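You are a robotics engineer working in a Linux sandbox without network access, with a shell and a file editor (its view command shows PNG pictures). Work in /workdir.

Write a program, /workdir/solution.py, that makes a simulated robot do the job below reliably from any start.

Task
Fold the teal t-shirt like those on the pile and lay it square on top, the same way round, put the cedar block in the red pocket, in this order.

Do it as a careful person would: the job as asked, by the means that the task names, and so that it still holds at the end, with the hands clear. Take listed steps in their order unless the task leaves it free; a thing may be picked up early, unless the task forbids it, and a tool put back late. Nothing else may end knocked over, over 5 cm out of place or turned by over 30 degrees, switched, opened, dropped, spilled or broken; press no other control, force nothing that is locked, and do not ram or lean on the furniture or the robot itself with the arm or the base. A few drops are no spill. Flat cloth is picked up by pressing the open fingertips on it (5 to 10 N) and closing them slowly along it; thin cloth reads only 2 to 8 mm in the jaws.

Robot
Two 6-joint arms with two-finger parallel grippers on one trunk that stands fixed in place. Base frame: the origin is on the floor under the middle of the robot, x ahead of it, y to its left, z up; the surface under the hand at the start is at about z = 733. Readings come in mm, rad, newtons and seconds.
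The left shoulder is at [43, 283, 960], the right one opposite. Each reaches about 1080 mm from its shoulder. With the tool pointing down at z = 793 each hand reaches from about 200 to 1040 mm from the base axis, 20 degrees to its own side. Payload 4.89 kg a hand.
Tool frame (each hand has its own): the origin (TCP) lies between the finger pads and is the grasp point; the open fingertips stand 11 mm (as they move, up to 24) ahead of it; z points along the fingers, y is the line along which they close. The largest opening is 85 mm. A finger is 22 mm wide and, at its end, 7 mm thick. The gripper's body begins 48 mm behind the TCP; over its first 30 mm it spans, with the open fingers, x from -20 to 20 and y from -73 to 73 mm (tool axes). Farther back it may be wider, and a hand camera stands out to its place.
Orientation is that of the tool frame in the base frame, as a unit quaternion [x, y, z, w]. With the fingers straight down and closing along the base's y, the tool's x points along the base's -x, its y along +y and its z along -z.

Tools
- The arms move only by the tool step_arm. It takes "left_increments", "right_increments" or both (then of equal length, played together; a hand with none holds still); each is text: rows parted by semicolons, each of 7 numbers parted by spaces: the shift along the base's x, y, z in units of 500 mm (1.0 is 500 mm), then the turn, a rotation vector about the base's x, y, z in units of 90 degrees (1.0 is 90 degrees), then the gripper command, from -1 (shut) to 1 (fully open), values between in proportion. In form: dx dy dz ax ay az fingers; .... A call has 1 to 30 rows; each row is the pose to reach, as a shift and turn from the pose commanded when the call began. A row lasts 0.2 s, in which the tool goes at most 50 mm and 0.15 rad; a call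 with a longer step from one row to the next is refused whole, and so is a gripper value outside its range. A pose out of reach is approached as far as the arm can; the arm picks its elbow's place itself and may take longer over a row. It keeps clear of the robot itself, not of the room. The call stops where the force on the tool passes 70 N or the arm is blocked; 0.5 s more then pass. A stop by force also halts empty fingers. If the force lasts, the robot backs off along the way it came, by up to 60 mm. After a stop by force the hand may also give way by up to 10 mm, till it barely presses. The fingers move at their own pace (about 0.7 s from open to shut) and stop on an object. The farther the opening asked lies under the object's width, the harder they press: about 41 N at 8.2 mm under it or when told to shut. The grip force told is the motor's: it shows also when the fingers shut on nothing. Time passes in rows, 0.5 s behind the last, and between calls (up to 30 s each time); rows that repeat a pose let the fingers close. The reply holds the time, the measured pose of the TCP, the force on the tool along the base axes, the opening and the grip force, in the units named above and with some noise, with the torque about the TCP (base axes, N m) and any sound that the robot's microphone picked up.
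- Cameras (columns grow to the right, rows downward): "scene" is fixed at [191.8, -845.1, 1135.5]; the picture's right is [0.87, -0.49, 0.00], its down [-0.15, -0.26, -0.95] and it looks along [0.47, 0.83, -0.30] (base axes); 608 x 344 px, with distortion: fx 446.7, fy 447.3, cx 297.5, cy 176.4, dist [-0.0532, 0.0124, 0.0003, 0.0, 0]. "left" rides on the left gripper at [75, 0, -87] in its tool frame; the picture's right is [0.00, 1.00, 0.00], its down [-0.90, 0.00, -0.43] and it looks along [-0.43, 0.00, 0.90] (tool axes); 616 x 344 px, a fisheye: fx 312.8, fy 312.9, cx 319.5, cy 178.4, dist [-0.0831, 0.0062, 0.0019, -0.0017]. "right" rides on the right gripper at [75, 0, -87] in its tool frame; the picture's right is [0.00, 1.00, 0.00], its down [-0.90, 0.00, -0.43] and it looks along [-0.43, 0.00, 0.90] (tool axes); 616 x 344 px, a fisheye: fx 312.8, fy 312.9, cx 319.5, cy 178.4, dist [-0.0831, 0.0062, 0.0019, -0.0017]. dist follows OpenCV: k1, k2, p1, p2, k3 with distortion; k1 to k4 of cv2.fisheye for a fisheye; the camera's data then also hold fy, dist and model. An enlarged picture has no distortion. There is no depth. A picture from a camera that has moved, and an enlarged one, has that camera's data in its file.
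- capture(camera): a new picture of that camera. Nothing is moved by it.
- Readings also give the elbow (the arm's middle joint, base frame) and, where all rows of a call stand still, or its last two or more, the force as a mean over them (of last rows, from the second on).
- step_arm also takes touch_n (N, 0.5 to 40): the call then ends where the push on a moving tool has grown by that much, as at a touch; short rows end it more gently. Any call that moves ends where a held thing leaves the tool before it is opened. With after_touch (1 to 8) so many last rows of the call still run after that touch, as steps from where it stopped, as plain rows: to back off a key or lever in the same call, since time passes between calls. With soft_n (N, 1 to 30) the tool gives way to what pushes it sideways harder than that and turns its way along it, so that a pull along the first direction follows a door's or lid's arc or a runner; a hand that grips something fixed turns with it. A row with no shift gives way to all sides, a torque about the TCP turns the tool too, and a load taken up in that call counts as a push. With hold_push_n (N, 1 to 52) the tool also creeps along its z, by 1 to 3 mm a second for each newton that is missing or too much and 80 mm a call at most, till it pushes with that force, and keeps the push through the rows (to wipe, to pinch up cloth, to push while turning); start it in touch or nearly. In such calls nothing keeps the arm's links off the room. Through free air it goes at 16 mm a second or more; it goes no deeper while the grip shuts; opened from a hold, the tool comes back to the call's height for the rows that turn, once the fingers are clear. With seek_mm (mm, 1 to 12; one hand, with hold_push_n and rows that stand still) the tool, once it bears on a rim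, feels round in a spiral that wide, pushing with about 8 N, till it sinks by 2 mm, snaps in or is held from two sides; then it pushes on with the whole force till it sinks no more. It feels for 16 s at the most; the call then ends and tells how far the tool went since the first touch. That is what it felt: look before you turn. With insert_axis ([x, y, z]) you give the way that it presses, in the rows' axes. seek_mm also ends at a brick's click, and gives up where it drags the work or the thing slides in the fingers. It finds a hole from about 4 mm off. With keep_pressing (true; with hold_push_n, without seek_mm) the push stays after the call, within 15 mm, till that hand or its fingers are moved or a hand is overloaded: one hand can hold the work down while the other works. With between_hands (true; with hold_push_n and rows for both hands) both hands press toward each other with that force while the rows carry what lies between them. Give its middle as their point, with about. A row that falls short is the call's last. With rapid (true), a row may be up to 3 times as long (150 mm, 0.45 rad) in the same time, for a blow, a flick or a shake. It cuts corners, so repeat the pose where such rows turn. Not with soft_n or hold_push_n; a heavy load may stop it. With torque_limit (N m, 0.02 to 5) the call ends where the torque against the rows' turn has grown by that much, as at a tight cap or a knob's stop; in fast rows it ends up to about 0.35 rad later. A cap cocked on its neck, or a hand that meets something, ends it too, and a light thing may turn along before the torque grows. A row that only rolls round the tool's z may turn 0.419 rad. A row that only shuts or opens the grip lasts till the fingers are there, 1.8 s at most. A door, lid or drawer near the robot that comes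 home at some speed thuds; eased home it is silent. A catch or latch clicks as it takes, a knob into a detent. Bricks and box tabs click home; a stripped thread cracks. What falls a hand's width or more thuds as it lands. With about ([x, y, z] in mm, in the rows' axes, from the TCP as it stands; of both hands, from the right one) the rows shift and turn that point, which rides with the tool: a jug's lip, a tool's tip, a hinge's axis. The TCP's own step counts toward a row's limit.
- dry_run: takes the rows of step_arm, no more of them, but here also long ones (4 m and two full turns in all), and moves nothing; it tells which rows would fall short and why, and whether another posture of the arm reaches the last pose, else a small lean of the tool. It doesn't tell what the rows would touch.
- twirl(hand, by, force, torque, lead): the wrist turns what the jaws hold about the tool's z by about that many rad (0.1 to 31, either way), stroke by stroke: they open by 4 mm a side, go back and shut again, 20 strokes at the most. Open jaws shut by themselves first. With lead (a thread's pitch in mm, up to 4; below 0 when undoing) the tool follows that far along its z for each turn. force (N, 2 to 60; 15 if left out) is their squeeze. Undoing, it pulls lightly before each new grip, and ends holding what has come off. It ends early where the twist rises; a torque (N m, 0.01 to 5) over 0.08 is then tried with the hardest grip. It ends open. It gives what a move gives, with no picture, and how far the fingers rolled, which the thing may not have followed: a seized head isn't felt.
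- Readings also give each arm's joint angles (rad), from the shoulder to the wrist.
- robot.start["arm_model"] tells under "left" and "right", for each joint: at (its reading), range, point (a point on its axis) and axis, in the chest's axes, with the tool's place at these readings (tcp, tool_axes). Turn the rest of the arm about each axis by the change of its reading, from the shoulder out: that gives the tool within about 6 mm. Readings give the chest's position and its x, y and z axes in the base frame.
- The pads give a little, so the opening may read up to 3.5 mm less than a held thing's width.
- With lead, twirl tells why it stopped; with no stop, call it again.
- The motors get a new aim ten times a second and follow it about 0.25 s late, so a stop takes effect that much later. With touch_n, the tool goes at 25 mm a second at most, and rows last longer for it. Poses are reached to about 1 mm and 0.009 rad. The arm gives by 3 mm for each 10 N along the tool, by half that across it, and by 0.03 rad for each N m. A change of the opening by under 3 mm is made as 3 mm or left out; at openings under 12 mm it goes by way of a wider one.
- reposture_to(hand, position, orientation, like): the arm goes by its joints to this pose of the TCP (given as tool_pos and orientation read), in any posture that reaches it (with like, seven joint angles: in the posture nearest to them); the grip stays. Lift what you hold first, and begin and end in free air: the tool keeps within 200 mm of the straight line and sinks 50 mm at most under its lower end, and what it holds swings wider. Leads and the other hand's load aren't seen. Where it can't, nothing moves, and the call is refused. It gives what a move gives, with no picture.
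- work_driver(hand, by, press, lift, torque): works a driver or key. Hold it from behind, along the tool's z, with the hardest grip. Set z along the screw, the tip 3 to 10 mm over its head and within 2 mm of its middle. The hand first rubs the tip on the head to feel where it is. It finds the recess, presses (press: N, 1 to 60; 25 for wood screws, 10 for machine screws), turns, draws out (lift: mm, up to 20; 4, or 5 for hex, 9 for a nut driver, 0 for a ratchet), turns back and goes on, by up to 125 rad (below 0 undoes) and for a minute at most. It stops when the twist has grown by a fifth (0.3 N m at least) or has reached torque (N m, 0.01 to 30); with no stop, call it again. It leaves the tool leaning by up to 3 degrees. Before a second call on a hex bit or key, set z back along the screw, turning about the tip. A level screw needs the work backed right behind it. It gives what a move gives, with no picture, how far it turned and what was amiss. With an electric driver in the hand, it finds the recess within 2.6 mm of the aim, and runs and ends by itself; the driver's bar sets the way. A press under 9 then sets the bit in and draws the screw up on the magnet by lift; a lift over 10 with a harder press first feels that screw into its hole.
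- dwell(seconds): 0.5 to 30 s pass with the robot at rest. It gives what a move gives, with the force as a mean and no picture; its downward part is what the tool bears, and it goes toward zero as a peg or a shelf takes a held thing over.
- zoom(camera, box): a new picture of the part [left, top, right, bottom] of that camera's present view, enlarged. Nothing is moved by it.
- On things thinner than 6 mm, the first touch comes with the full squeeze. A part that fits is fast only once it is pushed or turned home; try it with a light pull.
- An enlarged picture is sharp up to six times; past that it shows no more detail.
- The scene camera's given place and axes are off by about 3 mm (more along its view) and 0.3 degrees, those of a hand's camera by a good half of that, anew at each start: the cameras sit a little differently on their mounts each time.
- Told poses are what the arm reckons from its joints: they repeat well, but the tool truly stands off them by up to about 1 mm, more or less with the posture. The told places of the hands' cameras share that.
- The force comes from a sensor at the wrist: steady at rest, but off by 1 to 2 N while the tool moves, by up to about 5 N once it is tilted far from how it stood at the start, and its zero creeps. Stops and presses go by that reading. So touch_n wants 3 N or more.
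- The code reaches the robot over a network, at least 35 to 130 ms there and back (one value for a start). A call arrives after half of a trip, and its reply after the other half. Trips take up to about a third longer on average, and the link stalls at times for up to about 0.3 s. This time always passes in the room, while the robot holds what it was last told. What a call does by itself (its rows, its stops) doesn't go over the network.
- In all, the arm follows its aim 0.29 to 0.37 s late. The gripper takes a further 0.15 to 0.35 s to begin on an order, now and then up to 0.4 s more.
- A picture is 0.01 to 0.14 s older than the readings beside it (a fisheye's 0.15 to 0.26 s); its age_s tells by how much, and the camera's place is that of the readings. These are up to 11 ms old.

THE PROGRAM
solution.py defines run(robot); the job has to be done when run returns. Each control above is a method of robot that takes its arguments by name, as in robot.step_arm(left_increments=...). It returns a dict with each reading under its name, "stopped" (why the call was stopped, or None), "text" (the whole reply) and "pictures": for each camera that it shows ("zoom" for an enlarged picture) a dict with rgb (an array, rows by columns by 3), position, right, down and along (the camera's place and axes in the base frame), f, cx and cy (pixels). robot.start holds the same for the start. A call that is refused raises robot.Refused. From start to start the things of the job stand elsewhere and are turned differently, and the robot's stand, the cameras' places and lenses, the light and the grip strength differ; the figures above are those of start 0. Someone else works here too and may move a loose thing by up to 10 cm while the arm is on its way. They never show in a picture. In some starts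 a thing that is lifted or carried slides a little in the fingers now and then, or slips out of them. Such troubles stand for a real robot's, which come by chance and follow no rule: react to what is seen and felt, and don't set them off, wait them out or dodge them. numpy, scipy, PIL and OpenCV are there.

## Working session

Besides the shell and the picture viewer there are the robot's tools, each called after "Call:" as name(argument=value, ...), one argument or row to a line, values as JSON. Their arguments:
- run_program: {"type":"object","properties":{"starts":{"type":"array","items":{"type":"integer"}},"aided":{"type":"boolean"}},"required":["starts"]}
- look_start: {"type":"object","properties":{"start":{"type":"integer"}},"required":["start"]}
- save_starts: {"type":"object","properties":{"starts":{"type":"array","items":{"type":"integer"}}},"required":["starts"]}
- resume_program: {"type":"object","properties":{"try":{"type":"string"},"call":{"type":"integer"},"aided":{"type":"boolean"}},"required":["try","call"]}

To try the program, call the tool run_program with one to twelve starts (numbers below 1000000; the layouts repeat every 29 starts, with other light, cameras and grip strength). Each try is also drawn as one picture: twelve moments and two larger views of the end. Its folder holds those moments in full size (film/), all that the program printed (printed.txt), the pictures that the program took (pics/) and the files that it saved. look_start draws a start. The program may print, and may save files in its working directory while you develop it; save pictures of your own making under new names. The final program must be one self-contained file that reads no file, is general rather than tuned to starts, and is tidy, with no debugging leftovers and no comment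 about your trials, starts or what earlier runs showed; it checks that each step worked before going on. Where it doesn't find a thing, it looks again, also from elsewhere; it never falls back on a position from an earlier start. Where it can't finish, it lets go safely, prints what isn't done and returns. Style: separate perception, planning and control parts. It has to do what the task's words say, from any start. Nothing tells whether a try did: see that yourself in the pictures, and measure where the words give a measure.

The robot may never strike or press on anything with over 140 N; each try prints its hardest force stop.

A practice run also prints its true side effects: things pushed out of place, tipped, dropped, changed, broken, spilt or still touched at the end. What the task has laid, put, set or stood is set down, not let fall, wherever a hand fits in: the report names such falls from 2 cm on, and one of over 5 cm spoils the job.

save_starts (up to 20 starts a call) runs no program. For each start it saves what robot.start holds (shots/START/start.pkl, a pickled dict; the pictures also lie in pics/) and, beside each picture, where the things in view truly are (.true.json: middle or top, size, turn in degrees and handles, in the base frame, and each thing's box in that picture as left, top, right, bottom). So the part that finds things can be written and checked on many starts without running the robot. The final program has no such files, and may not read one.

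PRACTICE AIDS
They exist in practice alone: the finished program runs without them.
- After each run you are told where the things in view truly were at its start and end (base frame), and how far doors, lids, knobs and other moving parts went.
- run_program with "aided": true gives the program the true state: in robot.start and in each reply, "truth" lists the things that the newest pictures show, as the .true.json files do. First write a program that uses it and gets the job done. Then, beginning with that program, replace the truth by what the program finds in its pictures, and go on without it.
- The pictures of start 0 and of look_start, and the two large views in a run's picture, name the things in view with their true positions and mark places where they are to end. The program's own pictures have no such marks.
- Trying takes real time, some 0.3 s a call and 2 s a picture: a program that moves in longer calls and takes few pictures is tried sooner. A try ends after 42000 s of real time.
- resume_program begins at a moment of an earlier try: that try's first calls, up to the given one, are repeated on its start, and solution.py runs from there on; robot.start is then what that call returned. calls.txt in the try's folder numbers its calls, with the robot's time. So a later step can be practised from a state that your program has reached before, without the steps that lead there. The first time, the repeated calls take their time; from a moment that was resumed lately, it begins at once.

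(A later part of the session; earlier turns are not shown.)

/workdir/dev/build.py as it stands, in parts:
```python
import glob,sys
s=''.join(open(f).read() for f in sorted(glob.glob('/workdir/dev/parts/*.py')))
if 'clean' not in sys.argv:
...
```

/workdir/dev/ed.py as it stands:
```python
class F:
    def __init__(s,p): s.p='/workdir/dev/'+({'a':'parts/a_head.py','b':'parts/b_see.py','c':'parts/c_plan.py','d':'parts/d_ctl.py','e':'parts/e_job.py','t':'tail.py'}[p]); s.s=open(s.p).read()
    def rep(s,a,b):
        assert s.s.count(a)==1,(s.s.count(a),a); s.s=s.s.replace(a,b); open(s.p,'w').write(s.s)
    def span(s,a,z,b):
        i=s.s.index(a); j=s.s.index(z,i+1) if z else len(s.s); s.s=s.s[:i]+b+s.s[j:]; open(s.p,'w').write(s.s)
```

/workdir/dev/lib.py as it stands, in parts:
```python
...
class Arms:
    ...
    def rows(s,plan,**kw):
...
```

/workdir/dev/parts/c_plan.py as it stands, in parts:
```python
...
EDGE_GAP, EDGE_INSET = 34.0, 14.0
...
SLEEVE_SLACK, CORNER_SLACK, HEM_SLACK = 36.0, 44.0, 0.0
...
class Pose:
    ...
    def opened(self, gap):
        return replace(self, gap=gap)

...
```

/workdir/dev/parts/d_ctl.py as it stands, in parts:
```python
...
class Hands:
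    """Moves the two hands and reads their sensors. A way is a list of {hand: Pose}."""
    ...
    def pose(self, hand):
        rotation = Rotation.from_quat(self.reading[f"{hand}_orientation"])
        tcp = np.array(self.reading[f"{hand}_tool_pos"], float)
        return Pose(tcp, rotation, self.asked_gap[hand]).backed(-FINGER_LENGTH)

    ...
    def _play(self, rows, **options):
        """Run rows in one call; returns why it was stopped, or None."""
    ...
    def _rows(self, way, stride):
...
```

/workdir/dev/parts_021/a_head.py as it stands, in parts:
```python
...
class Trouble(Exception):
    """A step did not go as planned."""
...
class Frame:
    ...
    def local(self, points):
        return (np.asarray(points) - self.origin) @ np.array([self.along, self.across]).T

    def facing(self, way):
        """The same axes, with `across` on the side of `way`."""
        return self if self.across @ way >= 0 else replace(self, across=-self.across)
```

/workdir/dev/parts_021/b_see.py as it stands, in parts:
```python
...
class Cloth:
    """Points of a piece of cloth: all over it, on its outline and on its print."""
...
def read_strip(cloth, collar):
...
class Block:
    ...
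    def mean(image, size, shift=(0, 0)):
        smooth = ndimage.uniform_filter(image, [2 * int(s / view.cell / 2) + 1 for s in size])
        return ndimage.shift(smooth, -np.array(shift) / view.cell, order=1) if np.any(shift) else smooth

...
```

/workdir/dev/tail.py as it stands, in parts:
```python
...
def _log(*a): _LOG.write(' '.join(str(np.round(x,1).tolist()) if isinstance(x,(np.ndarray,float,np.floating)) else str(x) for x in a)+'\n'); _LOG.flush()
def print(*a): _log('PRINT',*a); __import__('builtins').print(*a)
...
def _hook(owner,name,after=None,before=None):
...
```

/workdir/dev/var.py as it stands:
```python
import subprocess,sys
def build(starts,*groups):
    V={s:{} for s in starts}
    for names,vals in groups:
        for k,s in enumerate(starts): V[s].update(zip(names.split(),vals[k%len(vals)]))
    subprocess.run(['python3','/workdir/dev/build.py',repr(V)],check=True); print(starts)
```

View /workdir/dev/v.jpg

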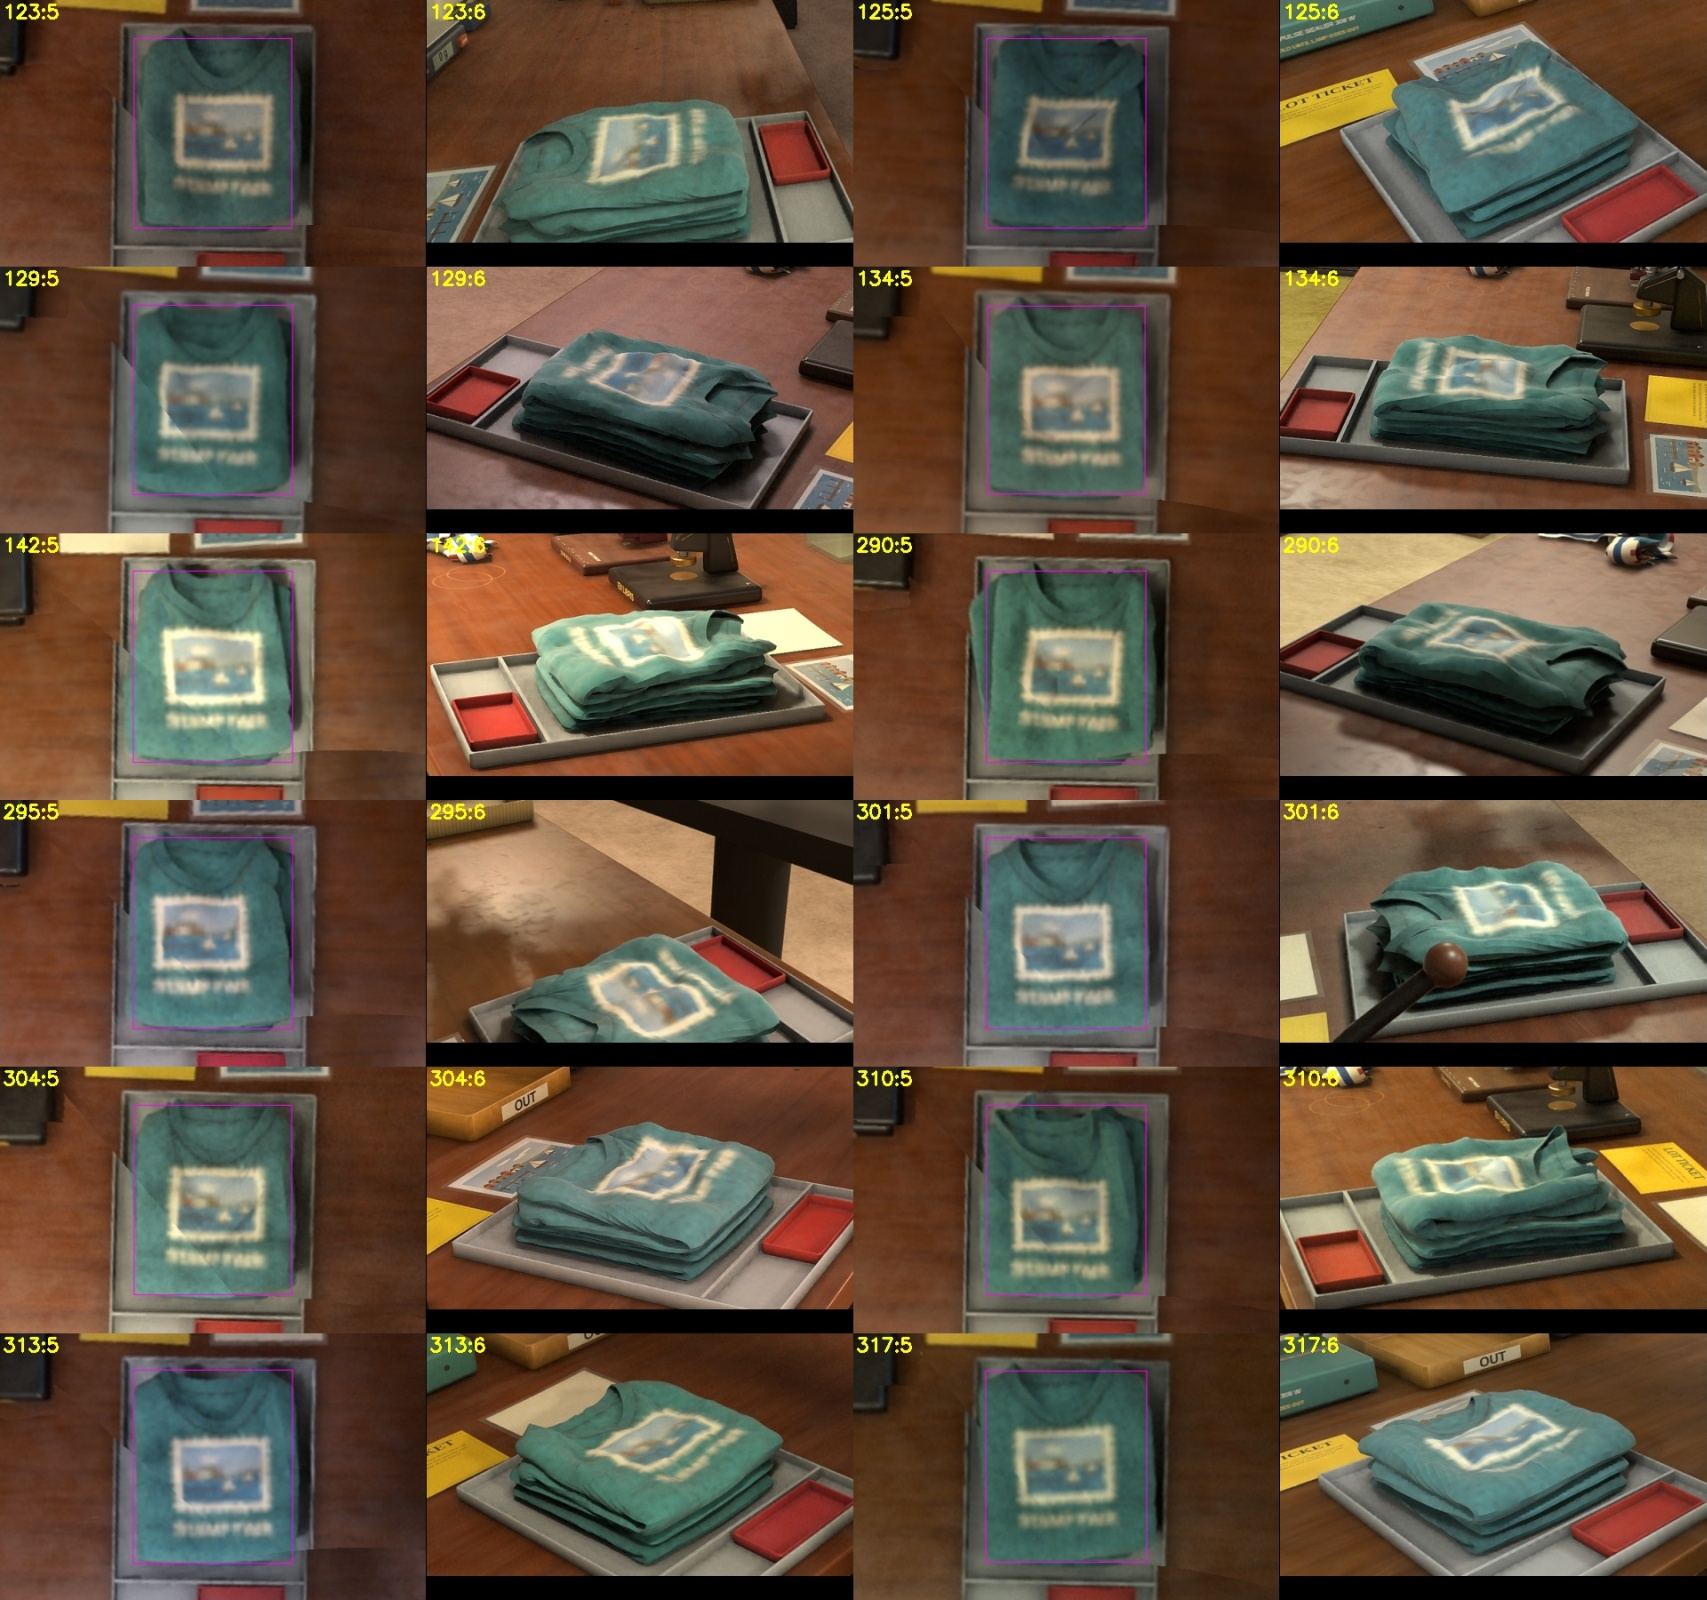

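```bash
cd /workdir; cat > dev/t10.py <<'E'
import glob,re,sys,numpy as np
for d in sorted(glob.glob('/workdir/runs/%s_*'%sys.argv[1])):
    try: s=open(d+'/log.txt').read()
    except: continue
    N=lambda p:[float(x) for x in re.findall(r'-?\d+\.?\d*',(re.findall(p+'(.*)',s) or ['0 '*30])[-1])]
    if 'T13' not in s: continue
    st=N('strip ');t=N('T13 ');p=N('packet ');ts=N('TS ');sd=N('\nside ');pl=N('pull ');sv=N('survey z');hf=N('half ')
    print(d[14:].replace('start',''),'side',sd[:2],'py %.0f'%sv[3],'pull',pl[0],'half %.0f'%hf[0],'L %.0f neck-L %.0f hem-L %.0f pk %.0f'%(st[0],t[2]-st[0],(t[3]+t[4])/2-st[0],p[0]),'| fin top %.0f neck %.0f %.0f hem-neck %.0f c %.0f %.0f'%(ts[1],ts[4],ts[5],(ts[6]+ts[8])/2-ts[4],ts[2],ts[3]), re.findall(r'grip (.*)',s)[-2])
E
python3 dev/t10.py '0[12][592]'; grep -H -m1 '^block' runs/022_*/log.txt | cut -c10-80
```

```text
015_103 side [0.0, 1.0] py 431 pull 192.4 half 79 L 423 neck-L 0 hem-L 52 pk 231 | fin top 33 neck 87 -7 hem-neck 29 c -14 4 l 4.4 r 3.2
015_107 side [-0.0, 1.0] py 486 pull 0.0 half 87 L 428 neck-L -13 hem-L 49 pk 238 | fin top 35 neck 82 1 hem-neck 40 c -13 3 l 4.4 r 3.6
015_109 side [-0.2, -1.0] py 424 pull 60.0 half 78 L 432 neck-L -15 hem-L 46 pk 233 | fin top 22 neck 71 -1 hem-neck 28 c -27 6 l 3.7 r 3.7
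015_112 side [-0.2, 1.0] py 614 pull 140.0 half 91 L 430 neck-L -17 hem-L 40 pk 230 | fin top 26 neck 89 1 hem-neck 38 c -5 -1 l 2.4 r 2.4
015_115 side [-0.1, -1.0] py 475 pull 0.0 half 90 L 431 neck-L -15 hem-L 46 pk 233 | fin top 61 neck 39 -7 hem-neck 27 c -21 -23 l 4.9 r 3.2
015_89 side [-0.2, -1.0] py 387 pull 120.0 half 89 L 426 neck-L -12 hem-L 44 pk 226 | fin top 34 neck 76 -3 hem-neck 30 c -22 0 l 6.1 r 3.0
015_97 side [-0.2, 1.0] py 600 pull 160.0 half 87 L 431 neck-L -12 hem-L 40 pk 230 | fin top 24 neck 86 2 hem-neck 35 c -9 0 l 3.1 r 2.8
015_99 side [0.0, 1.0] py 484 pull 0.0 half 87 L 425 neck-L -8 hem-L 40 pk 228 | fin top 28 neck 86 9 hem-neck 30 c -10 -5 l 6.7 r 4.0
019_121 side [0.0, -1.0] py 377 pull 70.0 half 95 L 425 neck-L -10 hem-L 18 pk 214 | fin top 38 neck 94 -17 hem-neck -0 c -13 -4 l 3.2 r 4.8
019_122 side [0.2, -1.0] py 451 pull 30.0 half 85 L 422 neck-L -12 hem-L 30 pk 222 | fin top 29 neck 83 -5 hem-neck 24 c -16 -1 l 3.2 r 6.0
019_123 side [-0.0, -1.0] py 323 pull 196.6 half 82 L 424 neck-L 18 hem-L 16 pk 208 | fin top 30 neck 118 -14 hem-neck -34 c -4 -2 r 3.2 l 2.0
019_124 side [-0.0, 1.0] py 463 pull 10.0 half 95 L 431 neck-L -12 hem-L 26 pk 224 | fin top 32 neck 93 -8 hem-neck 4 c -18 1 l 3.2 r 5.5
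019_125 side [0.0, -1.0] py 315 pull 140.0 half 90 L 427 neck-L 1 hem-L 8 pk 206 | fin top 31 neck 97 -9 hem-neck -8 c -15 1 r 3.3 l 4.8
019_129 side [-0.1, 1.0] py 431 pull 60.0 half 87 L 425 neck-L -8 hem-L 16 pk 217 | fin top 33 neck 103 -5 hem-neck -14 c -8 4 l 2.8 r 4.0
019_131 side [-0.2, -1.0] py 392 pull 160.0 half 89 L 428 neck-L -16 hem-L 36 pk 226 | fin top 34 neck 79 0 hem-neck 19 c -24 6 l 5.3 r 2.9
019_134 side [-0.0, 1.0] py 523 pull 190.0 half 82 L 423 neck-L -11 hem-L 22 pk 216 | fin top 30 neck 93 -2 hem-neck 0 c -15 1 l 3.7 r 5.3
019_135 side [0.2, -1.0] py 577 pull 90.0 half 89 L 420 neck-L -9 hem-L 32 pk 220 | fin top 31 neck 94 5 hem-neck 11 c -11 2 l 5.5 r 4.3
019_137 side [0.1, -1.0] py 527 pull 0.0 half 91 L 425 neck-L -8 hem-L 28 pk 217 | fin top 35 neck 94 17 hem-neck 4 c -15 6 l 6.5 r 4.3
019_140 side [-0.1, 1.0] py 602 pull 40.0 half 90 L 429 neck-L -13 hem-L 20 pk 214 | fin top 32 neck 97 6 hem-neck -10 c -17 1 l 4.8 r 4.4
019_142 side [0.1, 1.0] py 388 pull 40.0 half 85 L 425 neck-L -12 hem-L 30 pk 224 | fin top 31 neck 92 0 hem-neck 10 c -10 -5 l 5.9 r 4.4
022_123 side [-0.0, -1.0] py 323 pull 189.7 half 87 L 425 neck-L -3 hem-L 24 pk 214 | fin top 19 neck 110 -13 hem-neck 2 c -3 -3 r 3.2 l 5.2
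022_125 side [0.0, -1.0] py 315 pull 140.0 half 88 L 428 neck-L -7 hem-L 14 pk 203 | fin top 26 neck 105 -19 hem-neck -4 c -5 -2 r 3.6 l 2.7
022_129 side [-0.1, 1.0] py 431 pull 50.0 half 90 L 428 neck-L -11 hem-L 18 pk 218 | fin top 24 neck 104 0 hem-neck 4 c -4 6 l 2.8 r 4.5
022_134 side [-0.0, 1.0] py 523 pull 190.0 half 81 L 424 neck-L -10 hem-L 25 pk 220 | fin top 20 neck 100 0 hem-neck 8 c -8 -1 l 3.1 r 4.0
022_142 side [0.1, 1.0] py 388 pull 40.0 half 84 L 423 neck-L -12 hem-L 36 pk 224 | fin top 23 neck 104 4 hem-neck 4 c -5 8 l 5.9 r 4.8
022_290 side [-0.1, -1.0] py 358 pull 120.0 half 89 L 431 neck-L -12 hem-L 19 pk 221 | fin top 24 neck 105 -17 hem-neck -1 c -5 -3 r 3.1 l 4.3
022_295 side [0.0, -1.0] py 381 pull 40.0 half 90 L 425 neck-L -11 hem-L 18 pk 218 | fin top 25 neck 110 2 hem-neck -8 c -4 2 l 2.9 r 4.3
022_301 side [0.0, -1.0] py 516 pull 30.0 half 87 L 427 neck-L -3 hem-L 18 pk 211 | fin top 27 neck 101 1 hem-neck 0 c -10 -1 l 3.6 r 2.4
022_304 side [0.0, -1.0] py 454 pull 40.0 half 88 L 425 neck-L -13 hem-L 17 pk 216 | fin top 25 neck 101 -14 hem-neck 8 c -8 -4 l 4.0 r 3.6
022_310 side [-0.0, 1.0] py 487 pull 0.0 half 92 L 430 neck-L -18 hem-L 30 pk 227 | fin top 37 neck 90 23 hem-neck 24 c -11 10 l 4.8 r 2.9
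022_313 side [0.0, 1.0] py 349 pull 80.0 half 87 L 431 neck-L -10 hem-L 25 pk 223 | fin top 27 neck 99 1 hem-neck 6 c -7 0 r 3.9 l 4.4
022_317 side [-0.0, -1.0] py 480 pull 0.0 half 88 L 429 neck-L -12 hem-L 13 pk 217 | fin top 22 neck 109 8 hem-neck -3 c -1 1 l 3.1 r 3.6
start123/log.txt:block [887.7, -390.6] 94.0 (40, 26, 28) 0.39
start125/log.txt:block [849.3, -427.9] 57.0 (40, 28, 26) 0.41
start129/log.txt:block [751.7, -292.5] 86.0 (40, 26, 28) 0.44
start134/log.txt:block [897.2, -215.3] 80.0 (40, 26, 28) 0.35
start142/log.txt:block [689.5, -341.5] 86.0 (40, 26, 28) 0.50
start290/log.txt:block [789.0, -405.5] 71.0 (40, 28, 26) 0.45
start295/log.txt:block [676.0, -336.4] 86.0 (40, 28, 26) 0.41
start301/log.txt:block [812.3, -214.8] 86.0 (40, 26, 28) 0.44
start304/log.txt:block [757.9, -290.1] 100.0 (40, 26, 28) 0.47
start310/log.txt:block [715.6, -254.0] 117.0 (40, 26, 28) 0.44
start313/log.txt:block [708.0, -400.2] 80.0 (40, 28, 26) 0.48
start317/log.txt:block [760.4, -249.2] 92.0 (40, 26, 28) 0.39
```

View /workdir/runs/022_start310/sheet0.jpg

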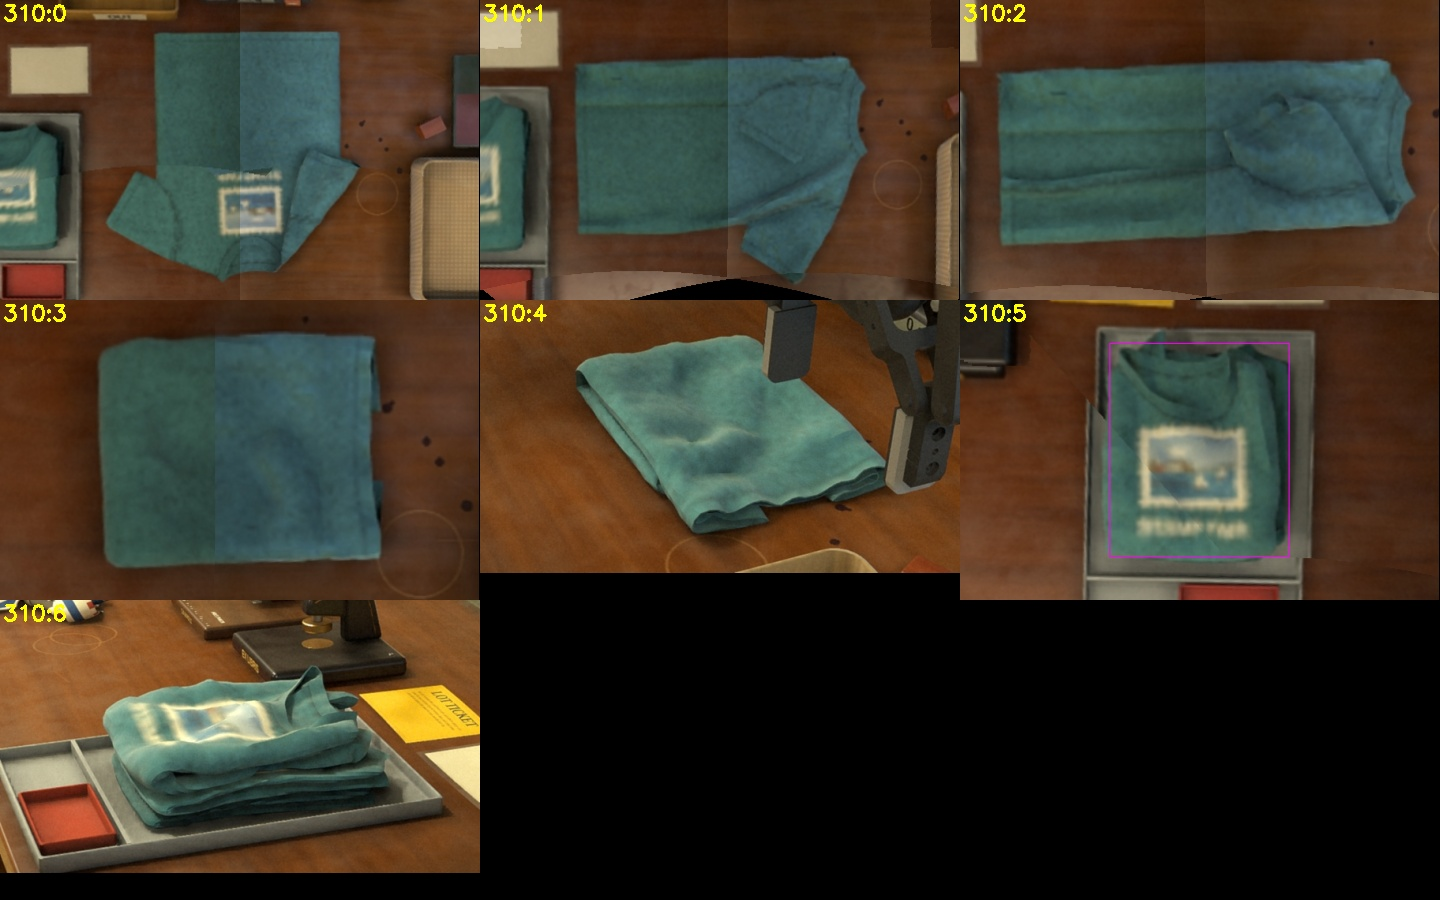

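```bash
cd /workdir; cat > dev/t11.py <<'E'
import sys,glob,re,cv2,numpy as np,types
src=''.join(open(f).read() for f in sorted(glob.glob('/workdir/dev/parts/*.py')))
S=types.ModuleType('sol'); sys.modules['sol']=S; exec(compile(src,'s','exec'),S.__dict__)
R=[]
for d in sorted(glob.glob('/workdir/runs/%s_*'%sys.argv[1])):
    im=cv2.imread(d+'/sheet0.jpg'); 
    if im is None: continue
    t=np.float32(im[0:300,960:1440,::-1]); t[:24,:110]=0
    r,g,b=np.moveaxis(cv2.GaussianBlur(t,(0,0),.8),2,0); m=(g-r>.07*(g+r)+1)&(b>.62*g)&(b<1.4*g); m=S.ndimage.binary_fill_holes(S.ndimage.binary_opening(m))
    l,_=S.ndimage.label(m); m=l==np.argmax(np.bincount(l.ravel())[1:])+1
    p=np.argwhere(m)*-(160/150); s=open(d+'/log.txt').read(); side=float(re.findall(r'\nside \[.*?, (.*?)\]',s)[0])
    st=S.read_strip(S.Cloth(p,p,p,1),-90*np.sign(side)); f=st.frame.facing(np.array([1,0])); q=f.local(p)
    tips=[]
    for sg in (1,-1):
        a=q[q[:,1]*sg>20]; tips.append(a[a[:,0]>a[:,0].max()-2.5].mean(0))
    n=np.mean(tips,0)[1]
    e=[[q[abs(q[:,0]-a)<4,1].max(),q[abs(q[:,0]-a)<4,1].min()] for a in (20,120,220,300,350,400)]
    ts=[float(x) for x in re.findall(r'-?\d+',re.findall('TS (.*)',s)[-1])] if 'TS ' in s else [0]*9
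    row=[n,tips[0][1]-tips[1][1],*np.array(e)[:,0],*np.array(e)[:,1],-ts[5]*np.sign(side),-ts[3]*np.sign(side)]; R.append(row); print(d[14:].replace('start',''),np.round(row).astype(int).tolist())
print(np.mean(R,0).round(1).tolist()); print(np.std(R,0).round(1).tolist()); print(np.corrcoef(np.array(R)[:,0],np.array(R)[:,-2])[0,1])
E
python3 dev/t11.py 019 | tail -3;  python3 dev/t11.py 022
```

```text
[-2.9, 111.4, 90.5, 91.7, 93.5, 92.3, 91.8, 89.6, -89.7, -88.5, -87.2, -88.5, -89.5, -88.3, -1.2, 0.5]
[7.0, 13.4, 4.5, 4.0, 3.5, 4.2, 3.8, 4.8, 4.3, 4.0, 1.7, 2.5, 2.8, 4.8, 9.2, 3.4]
0.41316183578025073
022_123 [-7, 102, 91, 91, 90, 82, 85, 85, -91, -91, -89, -88, -87, -86, -13, -3]
022_125 [-8, 101, 94, 93, 94, 91, 90, 86, -91, -93, -91, -91, -92, -83, -19, -2]
022_129 [5, 126, 90, 93, 98, 98, 97, 97, -88, -89, -87, -90, -94, -94, 0, -6]
022_134 [-4, 100, 80, 89, 90, 91, 90, 90, -82, -82, -85, -86, -86, -90, 0, 1]
022_142 [-2, 101, 97, 97, 99, 98, 96, 92, -95, -91, -90, -92, -94, -83, -4, -8]
022_290 [-7, 101, 96, 96, 94, 93, 92, 88, -96, -97, -91, -91, -90, -88, -17, -3]
022_295 [-3, 97, 97, 99, 98, 94, 91, 90, -97, -93, -89, -91, -89, -89, 2, 2]
022_301 [-4, 96, 89, 91, 92, 93, 92, 91, -89, -90, -92, -92, -91, -92, 1, -1]
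022_304 [-8, 99, 88, 87, 92, 90, 90, 85, -89, -92, -89, -87, -85, -88, -14, -4]
022_310 [-8, 98, 90, 90, 91, 90, 87, 88, -90, -90, -89, -87, -87, -86, -23, -10]
022_313 [-4, 102, 95, 93, 94, 94, 93, 95, -94, -94, -88, -92, -92, -94, -1, 0]
022_317 [1, 102, 88, 92, 92, 93, 96, 95, -89, -91, -93, -96, -96, -95, 8, 1]
[-4.0, 102.2, 91.2, 92.7, 93.6, 92.4, 91.6, 90.2, -91.0, -91.1, -89.5, -90.4, -90.2, -88.9, -6.7, -2.8]
[3.8, 7.5, 4.7, 3.3, 3.0, 3.9, 3.5, 3.7, 3.9, 3.4, 2.0, 2.8, 3.3, 4.1, 9.6, 3.6]
0.7458259948697381
```

```bash
cd /workdir/dev; cp -r parts parts_022; python3 - <<'E'
from ed import F
c=F('c')
c.rep('FOLD_TAKE_UP = 8.0','FOLD_TAKE_UP = 4.0')
c.rep('LAST_PATS = ((66, (-22, 22)),','LAST_PATS = ((90, (14, -14)), (66, (-22, 22)),')
c.rep('SLEEVE_SLACK, CORNER_SLACK, HEM_SLACK = 36.0, 44.0, 0.0','SLEEVE_SLACK, CORNER_SLACK = 36.0, 44.0')
c.rep(' - EDGE_INSET - HEM_SLACK)',' - EDGE_INSET)')
t=F('t')
t.s+='''FAULT=None
_follow0=Hands.follow
def _follow(self,way,stride=44.,tolerance=18.):
    global FAULT
    import sys
    if FAULT and sys._getframe(1).f_code.co_name==FAULT[0] and FAULT[1] in way[0]:
        _,hand,share=FAULT; FAULT=None; rows=self._rows(way,stride); rows=rows[:int(share*len(rows)) if share>0 else share]
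        for k in range(0,len(rows),30): self._play(rows[k:k+30])
        p=self.pose(hand); self._play([{hand:p.opened(p.gap+34)}]); self._play([{hand:p}]); _log('TRinjected',p.tip)
        raise Trouble('injected slip')
    return _follow0(self,way,stride,tolerance)
Hands.follow=_follow
def _moved(j,hand,block):
    global FAULT
    if FAULT and FAULT[:2]==('moved',hand): block.frame.origin=block.frame.origin+FAULT[2]; j.block_place=block.frame.origin; FAULT=None
_hook(Job,'move_block_on',None,_moved)
'''
open(t.p,'w').write(t.s)
E
python3 -c "
from var import *
build([310,125,290,304,123,320,321,322,323,325,327,329],('FAULT',[(('carry_block','right',.3),),(('carry_block','right',.7),),(('carry_block','left',.4),),(('carry_block','left',-6),),(('carry_block','left',-4),),(('carry_block','left',-3),),(('moved','right',(20,90)),),(('moved','left',(70,-60)),),(('carry_block','left',-2),),(('fold_second_side','left',.3),),(('fold_hem_up','right',.25),),(('lay_on_pile','left',.12),)]))"; cd ..;  python3 dev/fake.py /workdir/runs/013_start30 | cut -c1-200 | tail -3
```

```text
[310, 125, 290, 304, 123, 320, 321, 322, 323, 325, 327, 329]
TROUBLE pocket_block it got away again and again t351 pocket_block []
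PRINT Not done: the block is not in the pocket (it got away again and again).
```

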